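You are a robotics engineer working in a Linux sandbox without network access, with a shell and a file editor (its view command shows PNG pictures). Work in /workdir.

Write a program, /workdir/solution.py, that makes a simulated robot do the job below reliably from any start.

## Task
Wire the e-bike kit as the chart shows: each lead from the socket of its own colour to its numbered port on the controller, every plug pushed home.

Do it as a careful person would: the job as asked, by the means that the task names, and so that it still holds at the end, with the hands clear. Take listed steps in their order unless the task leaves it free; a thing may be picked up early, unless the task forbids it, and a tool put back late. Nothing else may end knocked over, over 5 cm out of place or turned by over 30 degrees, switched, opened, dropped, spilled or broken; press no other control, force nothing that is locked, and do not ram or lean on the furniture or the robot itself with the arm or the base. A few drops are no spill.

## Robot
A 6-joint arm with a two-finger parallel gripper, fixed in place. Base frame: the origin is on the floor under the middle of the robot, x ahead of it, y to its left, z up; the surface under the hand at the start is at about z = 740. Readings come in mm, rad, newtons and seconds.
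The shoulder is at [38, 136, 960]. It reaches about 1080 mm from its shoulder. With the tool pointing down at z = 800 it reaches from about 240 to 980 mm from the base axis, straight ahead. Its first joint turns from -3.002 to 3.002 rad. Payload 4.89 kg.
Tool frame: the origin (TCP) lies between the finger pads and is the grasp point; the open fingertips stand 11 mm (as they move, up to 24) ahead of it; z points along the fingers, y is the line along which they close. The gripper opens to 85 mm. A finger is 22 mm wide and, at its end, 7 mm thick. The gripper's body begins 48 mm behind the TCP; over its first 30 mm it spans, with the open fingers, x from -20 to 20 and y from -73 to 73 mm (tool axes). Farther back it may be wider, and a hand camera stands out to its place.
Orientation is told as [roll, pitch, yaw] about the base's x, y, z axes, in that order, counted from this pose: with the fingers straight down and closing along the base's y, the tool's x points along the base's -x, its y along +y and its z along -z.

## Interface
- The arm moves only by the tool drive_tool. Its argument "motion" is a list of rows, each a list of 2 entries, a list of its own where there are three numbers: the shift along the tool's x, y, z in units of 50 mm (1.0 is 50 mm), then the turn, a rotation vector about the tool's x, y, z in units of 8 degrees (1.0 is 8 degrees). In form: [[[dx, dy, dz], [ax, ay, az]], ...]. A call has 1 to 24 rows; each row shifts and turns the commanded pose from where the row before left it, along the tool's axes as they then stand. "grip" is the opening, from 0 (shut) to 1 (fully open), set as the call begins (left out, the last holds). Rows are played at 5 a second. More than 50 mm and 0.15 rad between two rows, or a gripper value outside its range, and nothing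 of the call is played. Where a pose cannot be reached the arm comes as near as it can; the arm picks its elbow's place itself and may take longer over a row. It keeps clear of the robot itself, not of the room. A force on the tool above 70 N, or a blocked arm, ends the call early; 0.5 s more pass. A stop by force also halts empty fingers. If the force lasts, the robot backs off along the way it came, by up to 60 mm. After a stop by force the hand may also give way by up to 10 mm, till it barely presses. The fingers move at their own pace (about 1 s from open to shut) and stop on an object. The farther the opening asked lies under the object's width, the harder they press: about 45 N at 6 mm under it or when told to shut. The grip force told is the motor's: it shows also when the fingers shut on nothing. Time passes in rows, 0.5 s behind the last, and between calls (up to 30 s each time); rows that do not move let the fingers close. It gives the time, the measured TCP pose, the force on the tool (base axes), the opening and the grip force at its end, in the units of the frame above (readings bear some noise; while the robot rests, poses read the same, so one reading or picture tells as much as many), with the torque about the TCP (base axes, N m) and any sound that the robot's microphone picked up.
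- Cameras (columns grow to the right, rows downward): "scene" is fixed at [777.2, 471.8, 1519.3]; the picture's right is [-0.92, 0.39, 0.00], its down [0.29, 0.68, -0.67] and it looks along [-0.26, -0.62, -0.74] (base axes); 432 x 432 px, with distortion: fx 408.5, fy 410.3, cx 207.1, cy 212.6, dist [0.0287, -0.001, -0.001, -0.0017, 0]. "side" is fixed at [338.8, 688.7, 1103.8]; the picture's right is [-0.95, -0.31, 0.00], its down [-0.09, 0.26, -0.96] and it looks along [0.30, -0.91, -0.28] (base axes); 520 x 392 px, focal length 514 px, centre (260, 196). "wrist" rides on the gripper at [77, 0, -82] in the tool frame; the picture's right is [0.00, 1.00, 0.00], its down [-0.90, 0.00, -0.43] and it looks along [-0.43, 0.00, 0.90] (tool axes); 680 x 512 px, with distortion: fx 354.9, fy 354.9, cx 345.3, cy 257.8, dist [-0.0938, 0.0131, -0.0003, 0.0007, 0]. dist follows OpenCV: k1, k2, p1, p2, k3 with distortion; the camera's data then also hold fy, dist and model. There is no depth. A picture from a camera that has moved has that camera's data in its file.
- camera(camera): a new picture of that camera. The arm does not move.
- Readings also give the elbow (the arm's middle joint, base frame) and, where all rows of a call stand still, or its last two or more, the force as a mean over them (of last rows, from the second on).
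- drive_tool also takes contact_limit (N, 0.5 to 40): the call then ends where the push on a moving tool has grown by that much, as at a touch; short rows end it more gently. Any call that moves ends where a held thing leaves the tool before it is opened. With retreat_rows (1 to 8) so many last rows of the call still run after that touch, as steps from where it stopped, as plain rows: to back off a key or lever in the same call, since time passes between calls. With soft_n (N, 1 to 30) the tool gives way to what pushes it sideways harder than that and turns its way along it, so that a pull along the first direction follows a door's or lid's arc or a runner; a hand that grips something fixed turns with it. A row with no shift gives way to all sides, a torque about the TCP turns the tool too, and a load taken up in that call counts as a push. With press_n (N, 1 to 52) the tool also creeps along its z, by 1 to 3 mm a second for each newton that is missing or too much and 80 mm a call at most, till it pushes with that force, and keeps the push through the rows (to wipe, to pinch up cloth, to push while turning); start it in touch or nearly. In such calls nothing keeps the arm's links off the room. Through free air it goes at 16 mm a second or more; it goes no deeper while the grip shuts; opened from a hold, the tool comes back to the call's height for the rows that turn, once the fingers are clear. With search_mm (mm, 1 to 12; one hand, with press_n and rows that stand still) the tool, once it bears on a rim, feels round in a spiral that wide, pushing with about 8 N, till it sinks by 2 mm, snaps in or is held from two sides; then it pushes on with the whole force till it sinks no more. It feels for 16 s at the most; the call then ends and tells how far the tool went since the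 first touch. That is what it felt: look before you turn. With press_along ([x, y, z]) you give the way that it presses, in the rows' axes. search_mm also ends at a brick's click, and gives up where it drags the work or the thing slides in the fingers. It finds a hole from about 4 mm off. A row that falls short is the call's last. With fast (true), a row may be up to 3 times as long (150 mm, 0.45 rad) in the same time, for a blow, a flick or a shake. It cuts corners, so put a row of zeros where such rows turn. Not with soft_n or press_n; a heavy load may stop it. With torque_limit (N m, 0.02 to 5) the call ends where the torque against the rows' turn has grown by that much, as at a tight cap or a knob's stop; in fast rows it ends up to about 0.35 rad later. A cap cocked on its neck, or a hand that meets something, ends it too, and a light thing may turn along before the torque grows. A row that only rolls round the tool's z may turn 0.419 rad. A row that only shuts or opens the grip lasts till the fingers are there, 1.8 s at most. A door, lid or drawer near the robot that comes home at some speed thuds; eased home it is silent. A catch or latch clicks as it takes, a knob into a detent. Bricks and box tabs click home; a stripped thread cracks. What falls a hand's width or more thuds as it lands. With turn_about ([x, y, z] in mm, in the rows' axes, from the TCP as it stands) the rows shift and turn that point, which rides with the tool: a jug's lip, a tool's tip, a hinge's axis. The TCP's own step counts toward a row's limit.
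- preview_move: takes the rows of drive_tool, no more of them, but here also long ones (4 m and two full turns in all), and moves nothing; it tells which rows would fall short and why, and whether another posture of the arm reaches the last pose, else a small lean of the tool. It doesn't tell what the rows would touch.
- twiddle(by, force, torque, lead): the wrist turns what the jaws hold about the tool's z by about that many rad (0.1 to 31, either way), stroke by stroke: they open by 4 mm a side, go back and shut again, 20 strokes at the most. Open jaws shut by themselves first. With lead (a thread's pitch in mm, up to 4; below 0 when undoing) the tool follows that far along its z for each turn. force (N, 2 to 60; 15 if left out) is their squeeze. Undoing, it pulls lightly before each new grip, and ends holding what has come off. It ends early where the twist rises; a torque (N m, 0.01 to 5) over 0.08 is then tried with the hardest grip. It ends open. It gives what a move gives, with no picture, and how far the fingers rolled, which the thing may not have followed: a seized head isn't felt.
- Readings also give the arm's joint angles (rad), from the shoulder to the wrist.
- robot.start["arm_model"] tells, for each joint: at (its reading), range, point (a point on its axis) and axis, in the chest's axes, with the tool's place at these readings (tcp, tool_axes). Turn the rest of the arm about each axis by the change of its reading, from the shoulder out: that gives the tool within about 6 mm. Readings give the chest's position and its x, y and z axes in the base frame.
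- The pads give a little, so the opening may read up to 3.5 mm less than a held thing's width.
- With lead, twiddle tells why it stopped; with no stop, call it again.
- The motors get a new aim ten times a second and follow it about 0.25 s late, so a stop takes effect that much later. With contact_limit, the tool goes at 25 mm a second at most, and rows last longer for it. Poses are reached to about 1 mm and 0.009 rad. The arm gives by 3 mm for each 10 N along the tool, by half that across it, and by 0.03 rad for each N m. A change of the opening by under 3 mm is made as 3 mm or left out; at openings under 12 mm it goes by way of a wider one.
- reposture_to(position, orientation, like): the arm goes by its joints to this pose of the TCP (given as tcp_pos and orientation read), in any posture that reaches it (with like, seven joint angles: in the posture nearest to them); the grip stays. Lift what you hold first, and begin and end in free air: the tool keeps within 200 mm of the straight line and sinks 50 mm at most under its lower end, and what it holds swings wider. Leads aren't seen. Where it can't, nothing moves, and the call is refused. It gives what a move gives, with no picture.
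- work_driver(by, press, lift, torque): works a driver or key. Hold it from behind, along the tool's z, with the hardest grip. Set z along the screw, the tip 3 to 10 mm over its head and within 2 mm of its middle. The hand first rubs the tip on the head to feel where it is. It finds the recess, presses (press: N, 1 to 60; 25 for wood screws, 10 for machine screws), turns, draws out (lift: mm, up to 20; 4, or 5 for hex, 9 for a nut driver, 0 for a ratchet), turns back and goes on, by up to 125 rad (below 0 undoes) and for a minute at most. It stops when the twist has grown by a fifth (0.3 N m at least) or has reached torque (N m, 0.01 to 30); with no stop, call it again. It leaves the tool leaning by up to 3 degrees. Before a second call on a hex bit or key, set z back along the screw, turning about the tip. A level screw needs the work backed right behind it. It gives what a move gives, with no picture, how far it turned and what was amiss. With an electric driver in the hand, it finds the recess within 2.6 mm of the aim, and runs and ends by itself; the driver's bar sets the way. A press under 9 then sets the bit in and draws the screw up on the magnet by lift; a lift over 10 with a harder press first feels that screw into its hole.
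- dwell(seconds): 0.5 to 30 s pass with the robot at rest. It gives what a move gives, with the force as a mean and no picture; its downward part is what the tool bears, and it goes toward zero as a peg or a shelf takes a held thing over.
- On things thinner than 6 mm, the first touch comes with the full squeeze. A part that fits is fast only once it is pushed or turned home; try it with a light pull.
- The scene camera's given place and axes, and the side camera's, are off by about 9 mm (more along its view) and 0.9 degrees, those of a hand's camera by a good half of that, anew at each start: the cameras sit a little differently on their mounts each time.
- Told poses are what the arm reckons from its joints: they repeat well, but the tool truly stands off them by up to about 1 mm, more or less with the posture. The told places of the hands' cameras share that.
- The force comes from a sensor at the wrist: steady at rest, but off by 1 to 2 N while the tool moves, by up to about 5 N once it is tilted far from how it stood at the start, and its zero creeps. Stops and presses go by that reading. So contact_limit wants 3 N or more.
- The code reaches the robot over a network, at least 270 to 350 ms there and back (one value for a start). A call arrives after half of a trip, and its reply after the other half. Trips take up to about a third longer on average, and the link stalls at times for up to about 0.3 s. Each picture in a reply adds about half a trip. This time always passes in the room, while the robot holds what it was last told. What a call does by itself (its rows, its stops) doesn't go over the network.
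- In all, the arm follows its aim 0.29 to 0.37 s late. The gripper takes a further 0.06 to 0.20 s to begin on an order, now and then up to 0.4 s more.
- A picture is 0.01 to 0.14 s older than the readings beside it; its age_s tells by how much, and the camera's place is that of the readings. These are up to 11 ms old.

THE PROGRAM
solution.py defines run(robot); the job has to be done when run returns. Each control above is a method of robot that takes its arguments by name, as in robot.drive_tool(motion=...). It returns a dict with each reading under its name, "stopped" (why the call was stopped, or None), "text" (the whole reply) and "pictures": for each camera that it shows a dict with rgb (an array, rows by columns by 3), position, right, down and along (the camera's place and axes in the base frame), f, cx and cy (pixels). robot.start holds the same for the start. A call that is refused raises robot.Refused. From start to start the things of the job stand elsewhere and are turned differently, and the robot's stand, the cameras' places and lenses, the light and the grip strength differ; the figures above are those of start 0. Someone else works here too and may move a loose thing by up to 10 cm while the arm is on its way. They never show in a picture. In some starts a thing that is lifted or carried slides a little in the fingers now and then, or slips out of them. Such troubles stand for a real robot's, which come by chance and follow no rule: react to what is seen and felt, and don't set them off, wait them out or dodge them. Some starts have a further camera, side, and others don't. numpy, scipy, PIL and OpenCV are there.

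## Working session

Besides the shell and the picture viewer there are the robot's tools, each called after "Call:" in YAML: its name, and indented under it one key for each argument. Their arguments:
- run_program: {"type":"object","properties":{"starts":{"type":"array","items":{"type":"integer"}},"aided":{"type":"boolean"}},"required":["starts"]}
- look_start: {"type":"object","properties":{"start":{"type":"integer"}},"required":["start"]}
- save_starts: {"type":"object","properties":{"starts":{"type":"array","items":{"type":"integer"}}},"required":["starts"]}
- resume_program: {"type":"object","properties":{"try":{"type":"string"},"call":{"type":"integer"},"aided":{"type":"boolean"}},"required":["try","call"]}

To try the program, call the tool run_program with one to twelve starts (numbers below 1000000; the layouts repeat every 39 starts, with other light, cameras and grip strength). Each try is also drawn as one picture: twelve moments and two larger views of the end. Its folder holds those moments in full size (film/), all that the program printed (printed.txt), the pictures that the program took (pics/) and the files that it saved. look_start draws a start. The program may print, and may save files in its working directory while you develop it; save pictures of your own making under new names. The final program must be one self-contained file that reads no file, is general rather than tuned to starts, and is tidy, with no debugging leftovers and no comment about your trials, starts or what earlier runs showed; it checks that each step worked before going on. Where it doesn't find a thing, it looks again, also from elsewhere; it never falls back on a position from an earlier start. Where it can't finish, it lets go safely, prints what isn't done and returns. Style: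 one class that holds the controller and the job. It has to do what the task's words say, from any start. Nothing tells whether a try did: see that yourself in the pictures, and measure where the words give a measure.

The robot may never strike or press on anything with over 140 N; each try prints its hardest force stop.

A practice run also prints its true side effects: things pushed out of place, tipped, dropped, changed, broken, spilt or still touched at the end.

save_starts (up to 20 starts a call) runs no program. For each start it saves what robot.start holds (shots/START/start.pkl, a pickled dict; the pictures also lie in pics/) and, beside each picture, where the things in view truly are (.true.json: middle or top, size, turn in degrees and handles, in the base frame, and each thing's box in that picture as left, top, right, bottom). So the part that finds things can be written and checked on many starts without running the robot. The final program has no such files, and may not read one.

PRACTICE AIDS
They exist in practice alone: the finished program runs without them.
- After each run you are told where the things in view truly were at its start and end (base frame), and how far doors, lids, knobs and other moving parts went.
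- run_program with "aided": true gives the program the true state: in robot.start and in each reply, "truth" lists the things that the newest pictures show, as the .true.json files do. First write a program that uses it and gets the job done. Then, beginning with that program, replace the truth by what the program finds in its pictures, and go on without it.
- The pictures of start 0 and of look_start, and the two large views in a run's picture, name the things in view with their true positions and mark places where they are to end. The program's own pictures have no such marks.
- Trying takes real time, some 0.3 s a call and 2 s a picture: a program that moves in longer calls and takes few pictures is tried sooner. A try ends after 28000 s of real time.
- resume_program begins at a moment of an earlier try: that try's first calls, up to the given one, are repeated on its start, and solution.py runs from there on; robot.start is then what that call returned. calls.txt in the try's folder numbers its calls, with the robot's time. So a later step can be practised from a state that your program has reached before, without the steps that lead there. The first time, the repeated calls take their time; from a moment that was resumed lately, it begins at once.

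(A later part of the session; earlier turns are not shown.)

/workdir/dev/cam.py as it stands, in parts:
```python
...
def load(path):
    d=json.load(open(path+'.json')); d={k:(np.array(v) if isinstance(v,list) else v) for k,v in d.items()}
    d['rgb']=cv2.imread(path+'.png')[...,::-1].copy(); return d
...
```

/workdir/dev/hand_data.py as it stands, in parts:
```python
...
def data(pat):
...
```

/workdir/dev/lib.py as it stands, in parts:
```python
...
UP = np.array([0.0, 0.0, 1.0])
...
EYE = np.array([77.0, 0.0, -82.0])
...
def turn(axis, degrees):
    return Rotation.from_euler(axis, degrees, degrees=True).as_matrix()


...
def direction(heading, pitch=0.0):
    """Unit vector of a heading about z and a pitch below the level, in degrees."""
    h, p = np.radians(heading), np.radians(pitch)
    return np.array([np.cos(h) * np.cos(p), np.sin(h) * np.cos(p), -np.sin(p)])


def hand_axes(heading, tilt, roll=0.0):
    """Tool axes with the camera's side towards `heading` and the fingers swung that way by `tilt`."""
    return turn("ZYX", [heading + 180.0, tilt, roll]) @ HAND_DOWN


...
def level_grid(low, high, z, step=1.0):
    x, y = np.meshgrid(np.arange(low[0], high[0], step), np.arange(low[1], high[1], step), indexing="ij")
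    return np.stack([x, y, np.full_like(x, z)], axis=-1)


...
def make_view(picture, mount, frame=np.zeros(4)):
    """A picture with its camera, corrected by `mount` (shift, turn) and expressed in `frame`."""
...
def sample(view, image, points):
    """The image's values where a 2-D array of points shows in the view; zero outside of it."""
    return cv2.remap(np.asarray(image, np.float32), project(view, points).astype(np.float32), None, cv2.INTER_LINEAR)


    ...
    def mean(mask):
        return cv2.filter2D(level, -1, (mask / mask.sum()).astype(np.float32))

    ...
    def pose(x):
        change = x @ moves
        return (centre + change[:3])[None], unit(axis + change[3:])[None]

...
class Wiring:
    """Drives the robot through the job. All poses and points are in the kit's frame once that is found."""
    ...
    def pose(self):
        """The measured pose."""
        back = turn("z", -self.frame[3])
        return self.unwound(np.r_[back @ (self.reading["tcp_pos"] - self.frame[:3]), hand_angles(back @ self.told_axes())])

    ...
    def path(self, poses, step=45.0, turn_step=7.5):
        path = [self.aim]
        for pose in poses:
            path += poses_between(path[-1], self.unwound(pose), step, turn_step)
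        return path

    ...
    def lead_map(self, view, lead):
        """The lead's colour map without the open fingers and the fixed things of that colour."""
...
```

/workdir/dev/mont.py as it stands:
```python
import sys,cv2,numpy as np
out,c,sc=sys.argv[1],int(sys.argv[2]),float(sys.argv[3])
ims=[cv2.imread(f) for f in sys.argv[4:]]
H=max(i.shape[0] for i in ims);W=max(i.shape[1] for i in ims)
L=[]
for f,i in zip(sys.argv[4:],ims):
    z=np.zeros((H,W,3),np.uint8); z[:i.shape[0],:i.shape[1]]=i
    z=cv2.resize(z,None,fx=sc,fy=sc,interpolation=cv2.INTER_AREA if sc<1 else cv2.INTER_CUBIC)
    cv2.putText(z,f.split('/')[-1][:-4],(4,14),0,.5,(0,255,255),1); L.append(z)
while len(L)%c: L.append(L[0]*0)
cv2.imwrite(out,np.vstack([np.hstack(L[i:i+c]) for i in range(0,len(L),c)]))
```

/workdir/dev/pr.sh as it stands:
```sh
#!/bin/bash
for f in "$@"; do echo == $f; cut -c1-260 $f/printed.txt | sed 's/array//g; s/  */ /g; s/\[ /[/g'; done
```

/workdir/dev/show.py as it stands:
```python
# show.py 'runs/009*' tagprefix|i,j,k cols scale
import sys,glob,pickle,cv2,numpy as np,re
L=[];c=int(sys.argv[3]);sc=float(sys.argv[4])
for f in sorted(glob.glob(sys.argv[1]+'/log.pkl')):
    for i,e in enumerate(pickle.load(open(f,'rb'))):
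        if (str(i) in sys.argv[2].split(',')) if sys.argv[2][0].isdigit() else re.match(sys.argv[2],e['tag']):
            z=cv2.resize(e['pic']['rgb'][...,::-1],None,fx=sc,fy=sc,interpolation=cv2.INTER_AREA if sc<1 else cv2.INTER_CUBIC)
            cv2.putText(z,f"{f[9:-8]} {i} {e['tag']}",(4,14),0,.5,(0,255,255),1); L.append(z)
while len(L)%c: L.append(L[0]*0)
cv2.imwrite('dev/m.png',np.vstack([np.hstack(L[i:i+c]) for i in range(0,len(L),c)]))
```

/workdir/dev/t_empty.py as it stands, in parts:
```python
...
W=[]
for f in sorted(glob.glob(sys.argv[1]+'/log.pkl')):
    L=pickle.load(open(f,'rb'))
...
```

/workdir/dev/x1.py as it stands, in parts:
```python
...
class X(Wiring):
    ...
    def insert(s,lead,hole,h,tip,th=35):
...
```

View /workdir/dev/m.png

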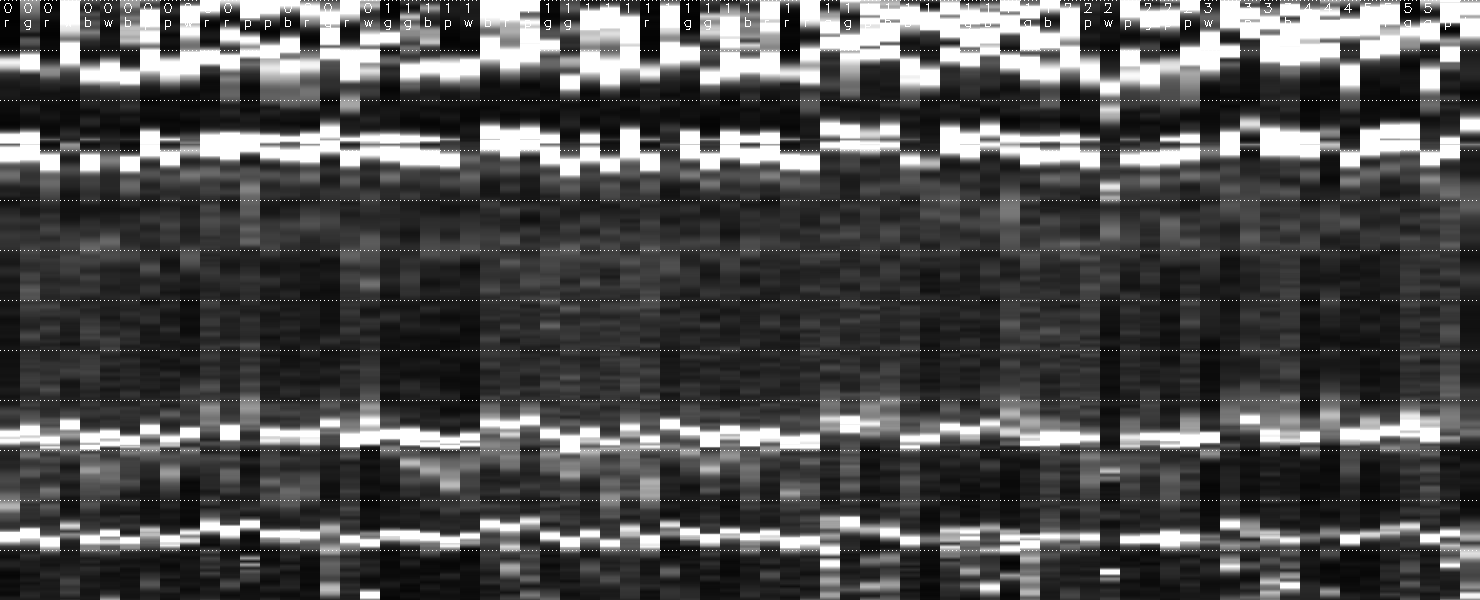

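```bash
cd /workdir && cat > dev/t_piv.py <<'E'
import sys; sys.path.insert(0,'dev')
from hand_data import *
N='red green purple blue white yellow orange'.split()
W=[]
for n,e,lead,v,tr in data('runs/01[01]*'):
    h=e['held']; ax=np.array([np.sin(np.radians(h.angle)),0,np.cos(np.radians(h.angle))]); lat=np.array([ax[2],0,-ax[0]]); P=v.pose; R=hand_axes(*P[3:])
    T=[(((t['centre']-e['frame'][:3])@turn('z',e['frame'][3])-P[:3])@R,t) for t in e['truth'] if t['name']==N[lead]+' plug']
    c,t=min(T,key=lambda t:np.linalg.norm(t[0])) if T else (h.tip-24*ax,dict(tilt=99))
    if tr is not None: c=tr[:3]
    lv=np.log(v.rgb+25.).astype(np.float32); G=np.linalg.norm(ndimage.gaussian_filter(lv,(.9,1.5,0),order=(1,0,0)),axis=2); G=ndimage.gaussian_filter1d(G,1.0,axis=0)
    S=np.arange(-4.5,4.5,.05); o=[]
    for u,r,A in((14,5.2,[-60,-50,-40,-30,-15,0,15,30,40,50,60]),(-13.5,5.3,[-70,-60,-50,50,60,70]),(-23.7,3.1,[-65,-50,-30,0,30,50,65])):
        A=np.radians(A); pts=h.tip+(u+S[:,None,None]-24)*ax+r*(np.cos(A)[:,None]*lat+np.sin(A)[:,None]*[0,1,0])
        g=np.sqrt(sample(v,G,P[:3]+pts@R.T)).mean(1); o.append(S[g.argmax()])
    d=c-(h.tip-24*ax)
    W.append((t['tilt'],f"{n[5:]:>2} {e['tag'][5:]:5} t{t['tilt']} a{d@ax:4.1f} l{d@lat:4.1f} | {o[2]:4.1f} sh{o[1]-o[2]:4.1f} L{o[0]-o[2]:5.2f}"))
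W.sort(); n=(len(W)+2)//3
for i in range(n): print('   ||'.join(w[1] for w in W[i::n]))
E
python3 dev/t_piv.py
```

```text
 0 0 7   t0 a-0.3 l 0.2 |  0.0 sh-0.0 L 0.50   || 7 3 10  t1 a 1.4 l-1.4 | -0.0 sh-0.1 L 0.25   ||30 2 4   t3 a 1.5 l 0.2 |  0.5 sh 1.0 L 1.70
 2 3 10  t0 a 0.9 l-0.6 | -0.3 sh-0.1 L 0.05   ||13 0 2   t1 a 0.7 l-0.0 |  0.9 sh 0.0 L 0.25   || 0 2 4   t4 a 0.3 l 0.2 | -0.2 sh 0.0 L 1.05
 2 4 11  t0 a 1.5 l-1.8 |  0.2 sh-0.1 L-0.35   ||13 0 7   t1 a-1.4 l 0.4 | -0.5 sh 0.0 L 0.15   ||13 4 6   t4 a 0.8 l 0.4 |  0.3 sh 0.0 L 1.25
 7 0 7   t0 a 0.5 l-0.8 | -0.3 sh-0.1 L 0.40   ||13 1 0   t1 a 1.2 l-0.3 | -1.4 sh 2.8 L 3.30   ||30 1 8   t4 a 0.1 l 1.0 | -0.4 sh 0.3 L 0.35
 7 4 6   t0 a 0.8 l-0.6 | -0.6 sh 0.6 L 1.35   ||13 1 8   t1 a 1.5 l-0.1 |  1.5 sh-0.1 L 0.10   || 0 0 2   t5 a 1.0 l-0.1 |  0.6 sh-0.1 L 0.85
13 0 2   t0 a 1.0 l-0.0 |  1.0 sh-0.1 L 0.05   ||13 2 4   t1 a 0.4 l-0.4 |  0.7 sh 0.3 L 2.25   || 0 3 1   t5 a 0.3 l-0.5 |  0.2 sh-0.1 L 0.80
13 0 7   t0 a-0.9 l 0.4 | -0.6 sh 0.0 L 0.35   ||13 2 4   t1 a 1.1 l-0.9 |  1.5 sh-0.1 L 0.30   || 7 1 8   t5 a 0.6 l-0.0 | -0.3 sh 0.4 L 0.35
13 1 8   t0 a 0.2 l 0.5 |  0.3 sh 0.0 L 0.35   ||13 3 1   t1 a 0.5 l-0.4 |  0.5 sh 0.6 L 1.20   || 7 2 4   t5 a 1.0 l-0.0 | -2.9 sh-1.0 L 3.70
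13 4 6   t0 a 1.0 l 0.0 |  1.1 sh-0.1 L 0.15   ||13 3 1   t1 a 1.4 l-0.1 |  1.2 sh-0.1 L 0.20   ||13 1 0   t5 a 0.8 l-0.2 |  1.0 sh-0.1 L 0.70
16 0 7   t0 a 0.6 l-0.3 |  0.6 sh-0.1 L 0.20   ||13 3 10  t1 a-0.8 l-0.1 | -0.5 sh 0.0 L 0.35   ||30 3 1   t9 a 1.5 l 0.8 | -1.5 sh 2.2 L 3.95
16 2 4   t0 a 1.6 l-0.2 |  1.1 sh-3.8 L 0.30   ||13 4 11  t1 a-0.2 l-1.5 | -0.3 sh-0.4 L-0.05   || 0 5 12  t99 a 0.0 l 0.0 |  0.3 sh-0.1 L 0.30
16 2 9   t0 a 0.4 l-0.2 |  0.2 sh 0.0 L 0.45   ||16 0 2   t1 a 1.4 l 0.2 |  0.2 sh 0.5 L 1.00   || 0 5 3   t99 a 0.0 l 0.0 |  0.7 sh-0.1 L 0.40
16 3 10  t0 a-0.1 l-0.2 |  0.2 sh 0.0 L 0.25   ||16 1 0   t1 a 0.4 l-0.2 |  0.2 sh 0.1 L 0.60   || 0 6 13  t99 a 0.0 l 0.0 |  0.3 sh-0.1 L 0.20
22 2 4   t0 a 0.7 l-0.0 |  0.4 sh 0.1 L 0.55   ||16 3 1   t1 a 1.8 l-0.3 | -4.5 sh 5.5 L 6.40   || 0 6 5   t99 a 0.0 l 0.0 | -0.1 sh 0.2 L 0.55
22 2 9   t0 a-0.0 l 0.1 | -0.4 sh-0.0 L 0.50   ||16 4 6   t1 a 1.1 l-0.3 | -1.3 sh 0.4 L 2.15   || 2 5 12  t99 a 0.0 l 0.0 | -0.7 sh-0.1 L 0.60
22 3 10  t0 a-0.1 l-0.8 | -0.5 sh-0.1 L 0.05   ||22 0 2   t1 a 0.8 l-0.3 |  0.2 sh-0.0 L 0.40   || 2 5 3   t99 a 0.0 l 0.0 |  0.2 sh-0.1 L 0.30
22 4 6   t0 a 0.2 l 0.1 | -0.2 sh 0.4 L 1.00   ||22 0 7   t1 a-0.0 l-0.2 | -0.5 sh-0.1 L 0.30   || 2 6 5   t99 a 0.0 l 0.0 |  1.2 sh 0.0 L 0.25
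30 0 7   t0 a-0.2 l 0.7 |  0.1 sh-0.0 L 0.35   ||22 1 0   t1 a 0.5 l 0.4 |  0.4 sh-0.1 L 0.30   || 7 5 12  t99 a 0.0 l 0.0 | -0.4 sh-0.1 L 0.25
30 1 0   t0 a 1.4 l-0.6 | -1.2 sh 2.3 L 2.70   ||22 1 8   t1 a-0.0 l 0.0 | -0.2 sh-0.0 L 0.10   || 7 5 3   t99 a 0.0 l 0.0 | -0.2 sh 1.7 L 0.45
 0 1 0   t1 a 0.4 l-0.4 |  0.2 sh-0.1 L 0.40   ||22 3 1   t1 a 0.8 l 0.4 |  0.4 sh 0.0 L 0.45   || 7 6 13  t99 a 0.0 l 0.0 | -1.4 sh-3.1 L 0.75
 0 1 8   t1 a 0.1 l-0.2 |  0.1 sh-0.0 L 0.05   ||22 3 10  t1 a 0.1 l-0.1 | -0.1 sh-0.0 L 0.40   || 7 6 5   t99 a 0.0 l 0.0 | -3.1 sh 3.2 L 3.80
 0 2 9   t1 a-0.6 l 0.0 | -0.5 sh-0.0 L 0.45   || 2 2 4   t2 a 0.9 l-0.3 | -0.0 sh-0.1 L 0.60   ||13 5 12  t99 a 0.0 l 0.0 | -0.1 sh-0.1 L 0.00
 0 3 10  t1 a 0.1 l-0.6 | -0.0 sh-0.1 L 0.20   || 2 2 9   t2 a 0.9 l-1.2 | -0.1 sh-0.1 L 0.15   ||13 5 3   t99 a 0.0 l 0.0 | -1.4 sh 2.4 L 2.65
 0 4 11  t1 a 0.1 l-1.4 |  0.0 sh-0.3 L 0.10   || 7 2 9   t2 a 0.9 l 0.1 | -0.2 sh-0.1 L 0.70   ||13 6 5   t99 a 0.0 l 0.0 |  0.9 sh-0.0 L 0.35
 2 0 2   t1 a 1.5 l-0.3 |  0.5 sh 0.1 L 0.35   ||13 2 9   t2 a-0.3 l 0.0 | -0.4 sh 0.0 L 0.50   ||13 6 5   t99 a 0.0 l 0.0 | -1.4 sh 2.5 L 2.95
 2 0 7   t1 a 0.3 l-0.8 | -0.4 sh-0.1 L 0.20   ||16 1 8   t2 a 0.2 l 0.4 | -0.3 sh-0.1 L 0.35   ||16 5 12  t99 a 0.0 l 0.0 |  0.1 sh-0.1 L 0.15
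 2 1 0   t1 a 1.2 l-0.5 |  0.1 sh 0.0 L 0.25   ||22 4 11  t2 a-3.1 l-2.1 | -3.6 sh-0.3 L 1.00   ||16 5 3   t99 a 0.0 l 0.0 |  1.2 sh 0.1 L 0.55
 2 1 8   t1 a 0.2 l-1.1 | -0.6 sh-0.1 L-0.10   ||30 2 9   t2 a 0.4 l-0.3 |  0.0 sh-0.2 L 0.20   ||16 6 5   t99 a 0.0 l 0.0 |  1.1 sh-0.4 L 0.15
 2 3 1   t1 a 0.0 l-0.5 | -0.7 sh-0.0 L 0.10   || 0 4 6   t3 a-0.4 l-0.4 | -0.4 sh 0.2 L 1.10   ||22 5 12  t99 a 0.0 l 0.0 | -0.7 sh-0.0 L 0.15
 2 3 1   t1 a 1.3 l-0.5 |  0.2 sh-0.1 L 0.30   || 7 0 2   t3 a 1.1 l 0.4 | -4.5 sh 4.6 L 5.75   ||22 5 3   t99 a 0.0 l 0.0 |  0.3 sh-0.1 L 0.45
 2 4 6   t1 a 2.1 l-0.2 |  1.0 sh 0.1 L 0.60   || 7 3 1   t3 a 0.9 l 0.6 | -4.5 sh 4.4 L 5.50   ||22 6 13  t99 a 0.0 l 0.0 | -0.5 sh-0.1 L 0.10
 7 1 0   t1 a 0.6 l-0.5 | -0.7 sh 0.4 L 1.00   ||30 0 2   t3 a 1.4 l 0.2 |  1.2 sh-2.7 L 0.00   ||22 6 5   t99 a 0.0 l 0.0 |  0.6 sh 0.1 L 0.55
```

```bash
cd /workdir && python3 dev/show.py 'runs/011_start13' 21,23,24,25,47,48 3 0.8; cp dev/m.png dev/m0.png; python3 dev/show.py 'runs/011_start7' 79,80,82,84,85,18 3 0.8; cp dev/m.png dev/m1.png; python3 dev/mont.py dev/m.png 1 1 dev/m0.png dev/m1.png; dev/pr.sh runs/011_start7 | grep -A9 "924 p79" | cut -c1-200
```

```text
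[924 p79] orange [78.7 -290.7 5.5] h86 p0 s0.97 c1 [8. 8.] [38.6 -288.1 5.5] h86 p0 s0.95 c-1 [8. 8.] 
[938 p79] held [78. -293.9 73.1 86.3 -0.1 -0.2] [27.3 0. 18. ] 90.1 11.0 c 1
[938 p79] lay
[965 p81] orange [-130.4 25.8 5.5] h90 p0 s0.98 c-1 [8. 8.] 
[980 p81] held [-130.5 10.3 71.3 90. 55.1 -0.1] [8.5 0. 42.1] 34.9 11.8 c -1
[998 p82] over 5 190 
[1005 p82] push 20 True depth 10.4 [0.4 -0.4] [0.6, -0.3, 2.9] True 
[1018 p84] orange [-109.8 -13.3 11.4] h-178 p33 s0.76 c1 [8. 8.] 
[1032 p84] held [-103.9 -13.1 81.5 181.8 21.6 0. ] [12.6 0. 40.7] 35.0 12.2 c 1
[1042 p85] over 13 260 
```

View /workdir/dev/m.png

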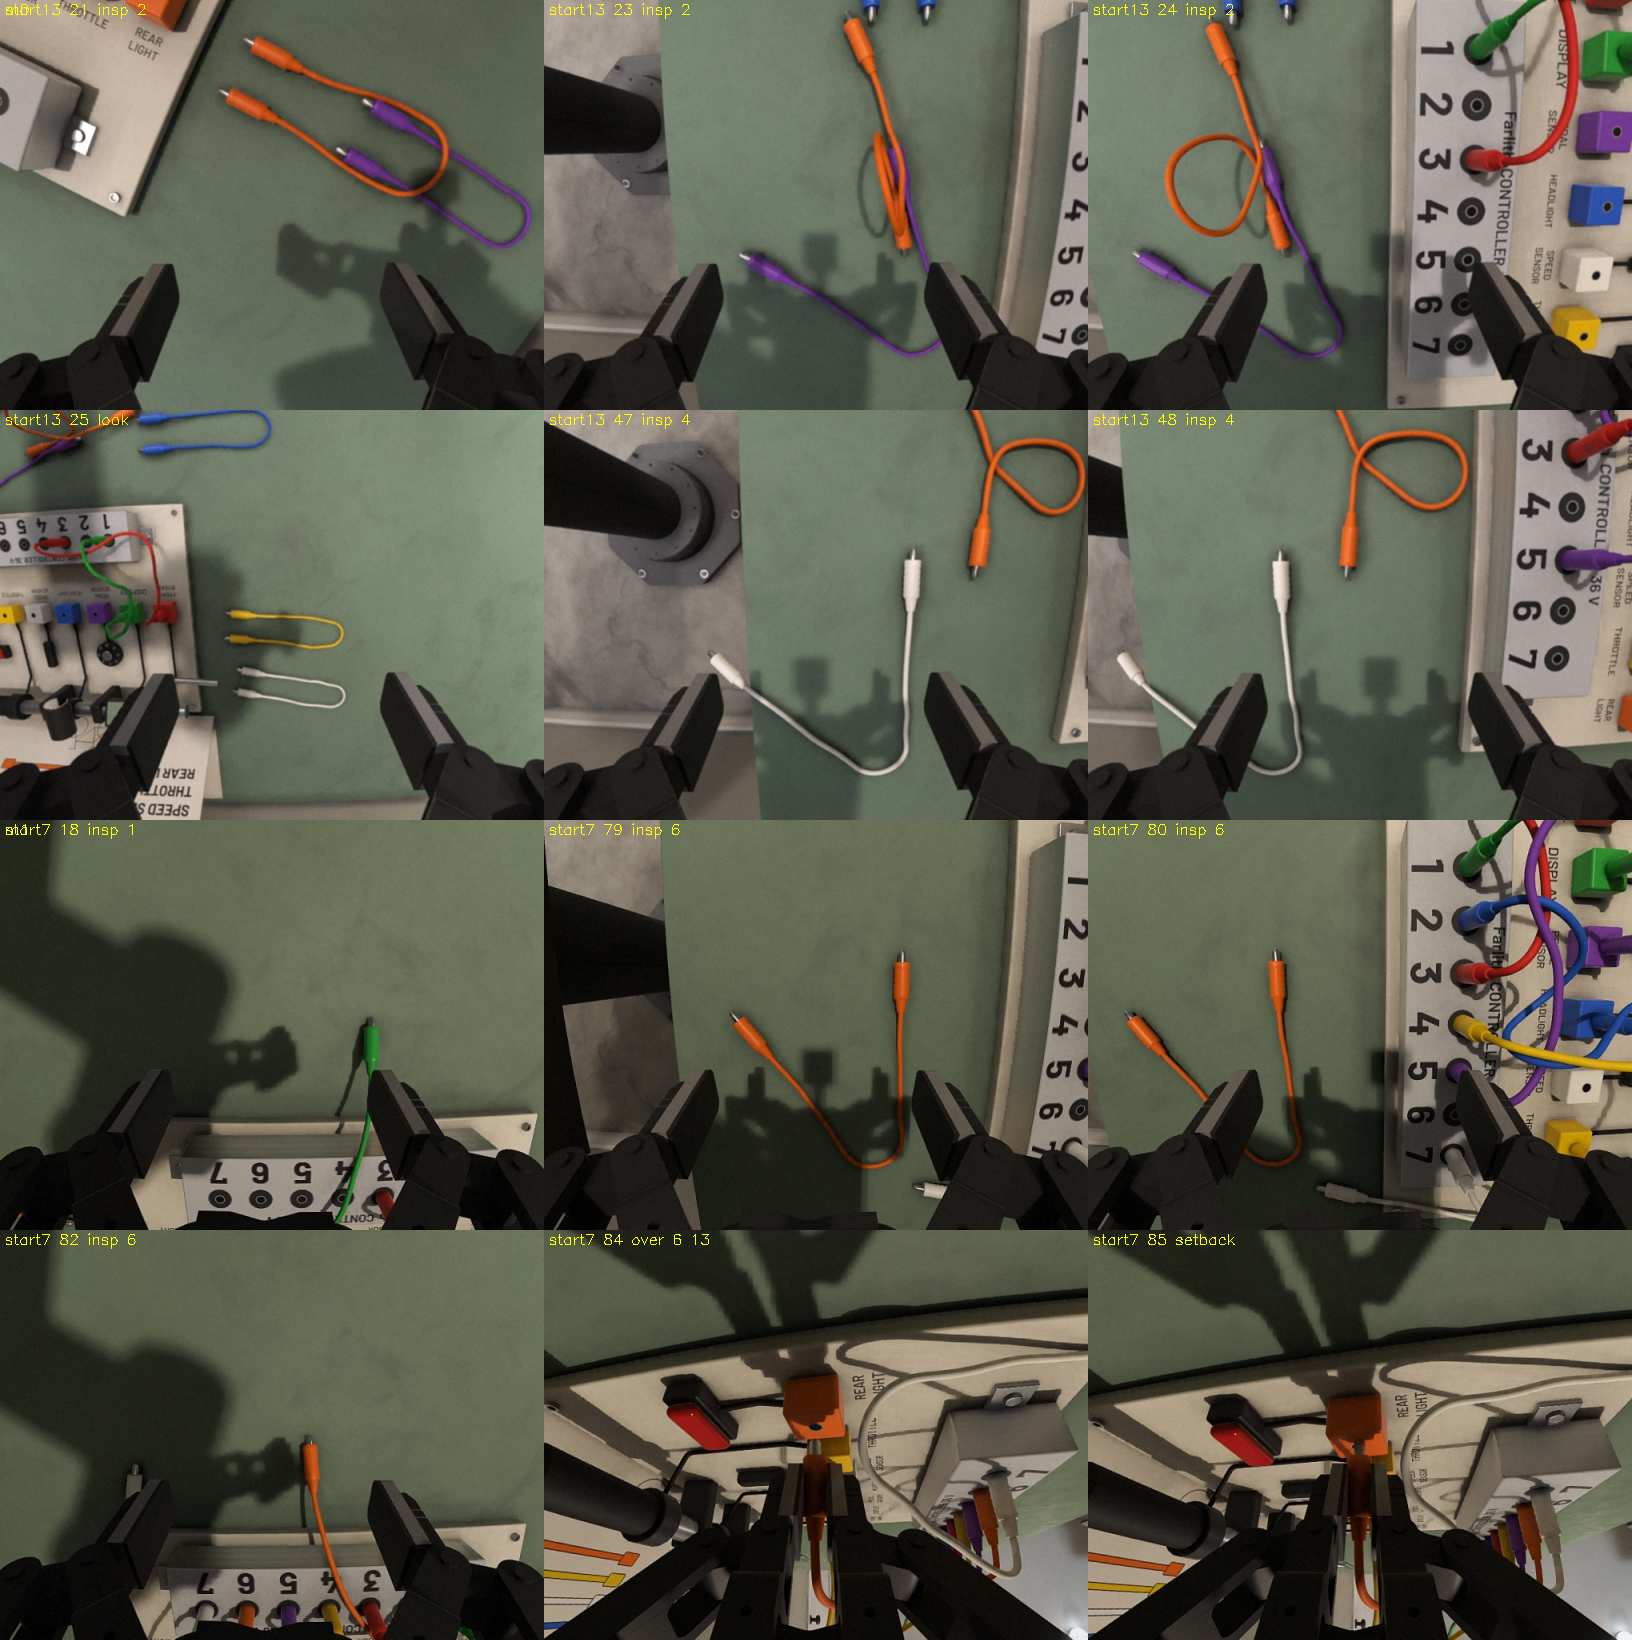

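```bash
cd /workdir && cat > dev/t_cover.py <<'E'
import sys,glob,time; sys.path.insert(0,'dev')
from lib import *
import pickle
N='red green purple blue white yellow orange'.split()
C=np.array([(0,0,255),(0,200,0),(200,0,200),(255,80,0),(200,200,200),(0,230,230),(0,120,255)])
def crossings(plans,lead):
    own=plans[lead]>.55; between=np.zeros_like(own)
    for reach,heading in itertools.product((5,8,12),range(0,180,12)):
        step=np.round(reach*direction(heading)[:2]).astype(int)
        between|=np.roll(own,step,(0,1))&np.roll(own,-step,(0,1))
    return ((plans>.55)&between&(plans[lead]<.3)).sum(axis=(1,2))
W=[]
for f in sorted(glob.glob(sys.argv[1]+'/log.pkl')):
    L=pickle.load(open(f,'rb')); done=set()
    for i,e in enumerate(L):
        if e['tag'][:4]=='insp' and e['tag'] not in done:
            done.add(e['tag']); lead=int(e['tag'][5]); V=[]
            for q in L[i:i+2]:
                v=make_view(q['pic'],q['mount'],q['frame']); v.pose=q['pose']; V.append(v)
            s=SimpleNamespace(palette=e['pal']); maps=np.array([[Wiring.lead_map(s,v,l) for l in range(7)] for v in V])
            near=np.mean([v.pose[:3]+hand_axes(*v.pose[3:])@(EYE+215*turn('y',-17.5)@UP) for v in V],axis=0)
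            g=level_grid(near-190,near+190,3); plans=np.max([[sample(v,m,g) for m in M] for v,M in zip(V,maps)],axis=0)
            c=crossings(plans,lead); im=np.clip(np.einsum('lxy,lc->xyc',plans,C),0,255).astype(np.uint8)[::-1,::-1]; im=cv2.resize(im,None,fx=.6,fy=.6,interpolation=cv2.INTER_AREA)
            cv2.putText(im,f'{f[5:-8]} {N[lead]}',(2,12),0,.4,(255,255,0)); cv2.putText(im,f'{c}',(2,26),0,.4,(255,255,0)); im[-1]=im[:,-1]=90; W.append(im)
while len(W)%8: W.append(W[0]*0)
cv2.imwrite('dev/m.png',np.vstack([np.hstack(W[i:i+8]) for i in range(0,len(W),8)]))
E
python3 dev/t_cover.py 'runs/01[01]*'
```

```text
(no output)
```

View /workdir/dev/m.png

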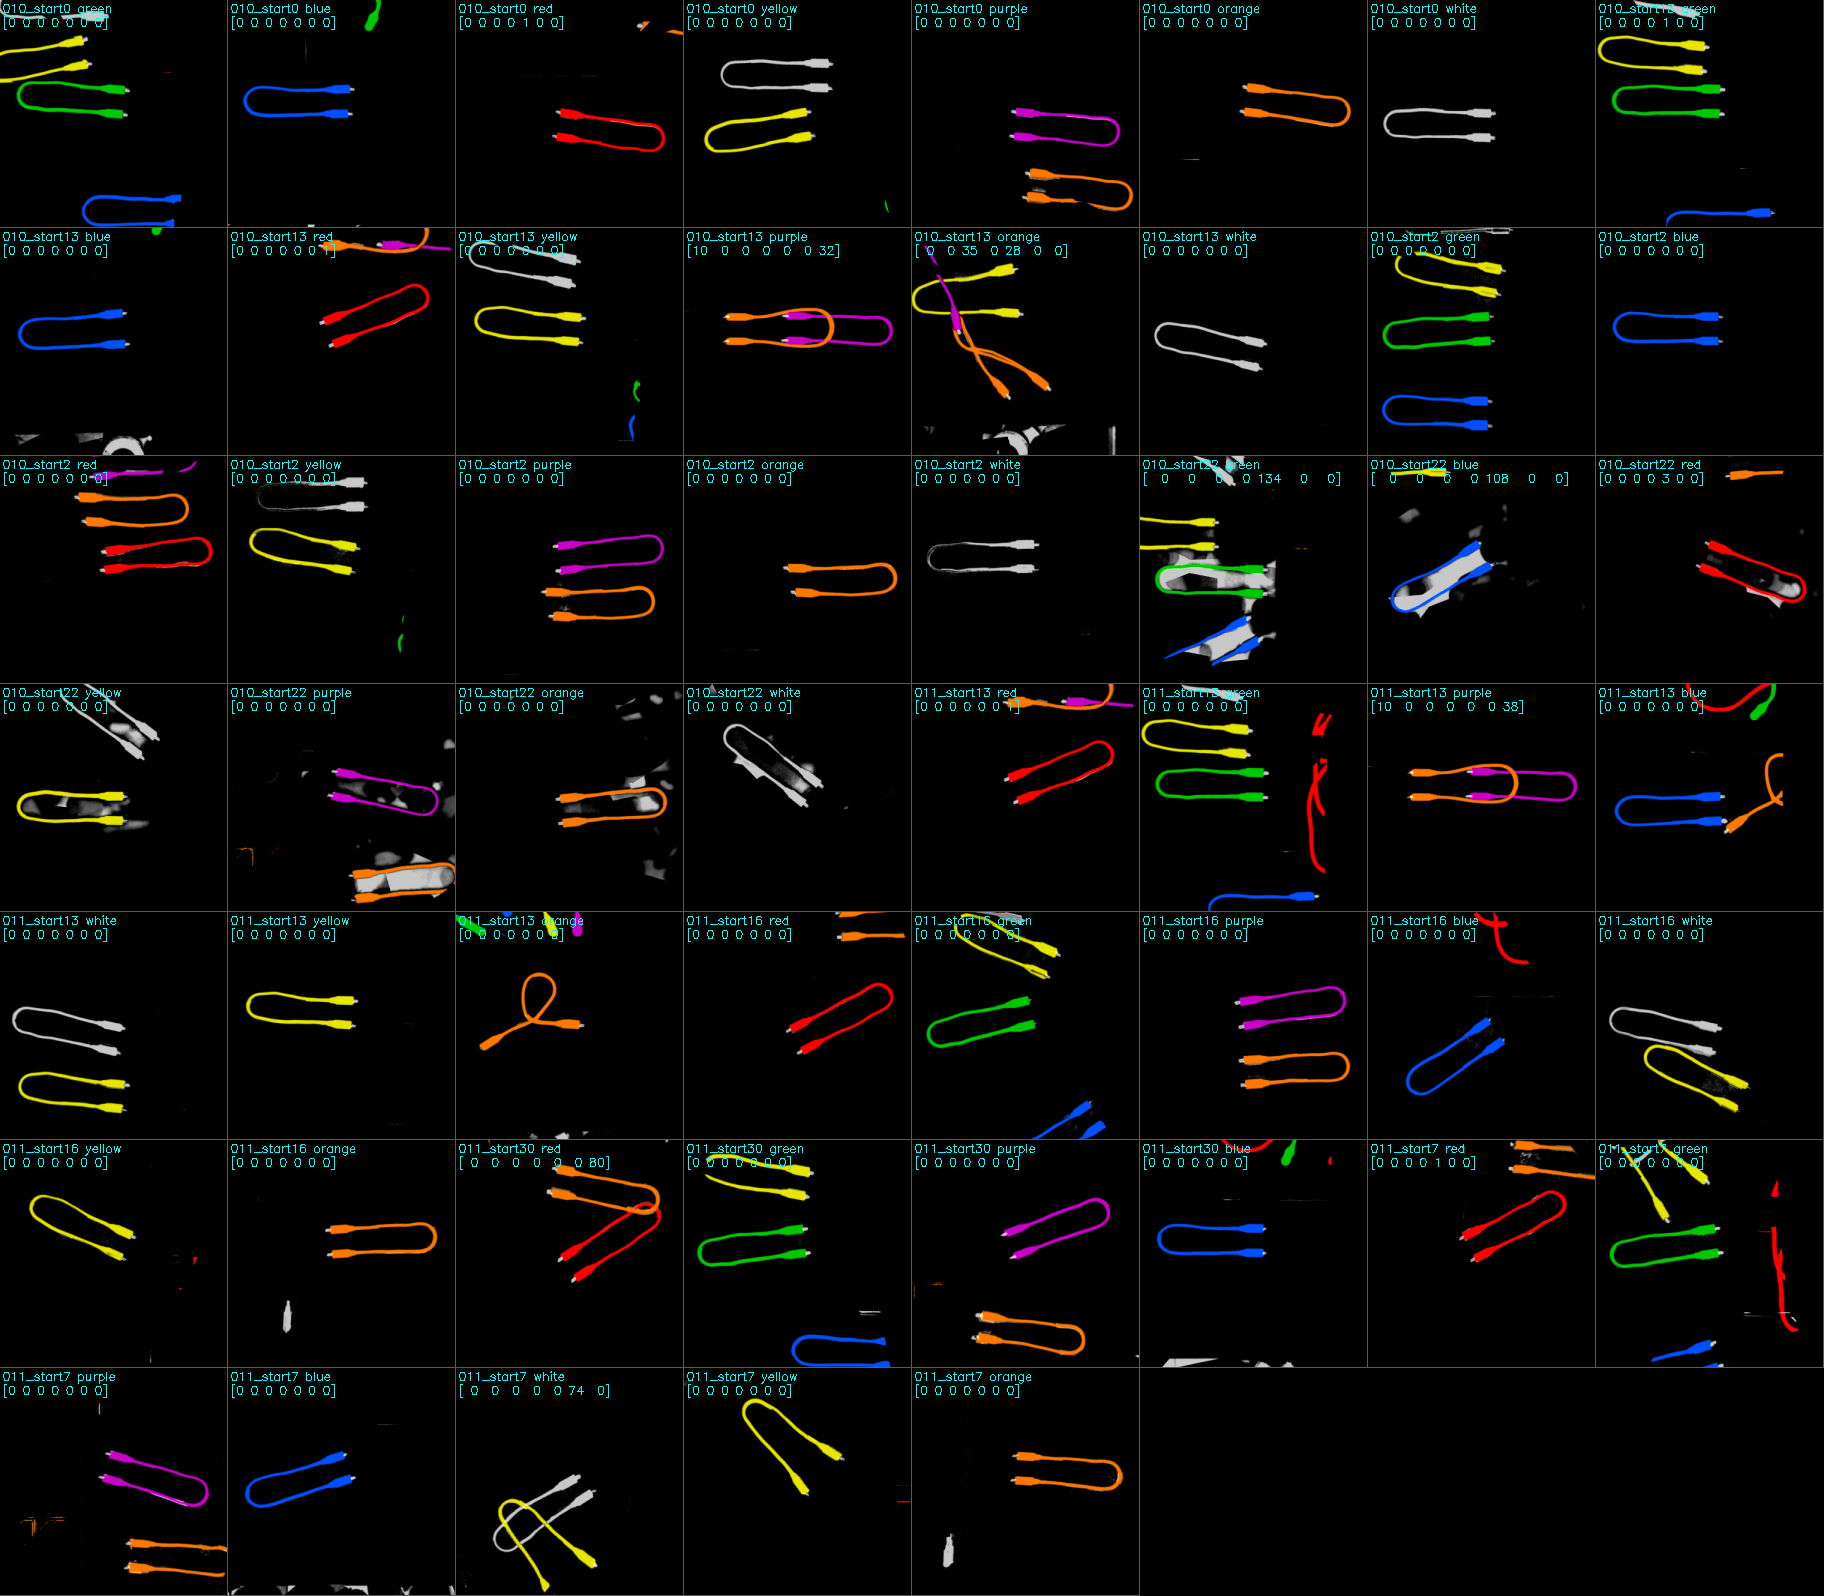

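```bash
cd /workdir && cat > dev/t_white.py <<'E'
import sys,glob,time; sys.path.insert(0,'dev')
from lib import *
import pickle
np.set_printoptions(precision=2,suppress=True,linewidth=200)
for f in sorted(glob.glob(sys.argv[1]+'/log.pkl')):
    L=pickle.load(open(f,'rb')); pal=L[-1]['pal']; V=[make_view(e['pic'],L[-1]['mount'],L[-1]['frame']) for e in L]
    G=lambda c:np.log(c[...,1]/pal.white[1]+12)-np.log(c[...,0]/pal.white[0]+12)
    g=level_grid((-200,-110),(-70,110),0,5); t=np.concatenate([sample(v,v.rgb,g).reshape(-1,3) for v in V[1:6]]); t=t[t.max(1)>40]
    w=[];tt=[]
    for e,v in zip(L,V):
        if e['tag']=='insp 4':
            for q in e['truth']:
                if q['name']=='white plug' and q['tilt']>60:
                    c=(q['centre']-e['frame'][:3])@turn('z',e['frame'][3]); w.append(sample(v,cv2.GaussianBlur(v.rgb,(0,0),.6),level_grid(c-3,c+3,c[2])).reshape(-1,3))
                    tt.append(sample(v,cv2.GaussianBlur(v.rgb,(0,0),.6),np.array([[c+25*direction(a) for a in range(0,360,10)]])).reshape(-1,3))
    print(f[5:-8],pal.white,'table',np.percentile(G(t),[10,50,90]),*(['near',np.percentile(G(np.concatenate(tt)),[25,50,90]),'white',np.percentile(G(np.concatenate(w)),[10,50,90])] if w else []))
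E
python3 dev/t_white.py 'runs/01[01]*'
```

```text
010_start0 [1.   0.96 0.9 ] table [0.14 0.15 0.17] near [0.14 0.15 0.19] white [-0.02  0.01  0.03]
010_start13 [1.   0.94 0.88] table [0.14 0.15 0.17] near [0.14 0.15 0.18] white [-0.01  0.01  0.03]
010_start2 [1.   0.89 0.79] table [0.12 0.14 0.15] near [0.12 0.14 0.16] white [-0.03  0.02  0.1 ]
010_start22 [1.   0.98 0.88] table [0.01 0.02 0.04] near [0.02 0.03 0.06] white [-0.11 -0.08  0.02]
011_start13 [1.   0.94 0.88] table [0.14 0.15 0.17] near [0.13 0.15 0.16] white [-0.01  0.    0.02]
011_start16 [1.   0.92 0.82] table [0.11 0.14 0.15] near [0.12 0.14 0.16] white [-0.01  0.01  0.07]
011_start30 [1.   0.97 0.91] table [0.13 0.16 0.18]
011_start7 [1.   0.93 0.82] table [0.13 0.14 0.16] near [0.12 0.13 0.16] white [-0.01  0.    0.03]
```

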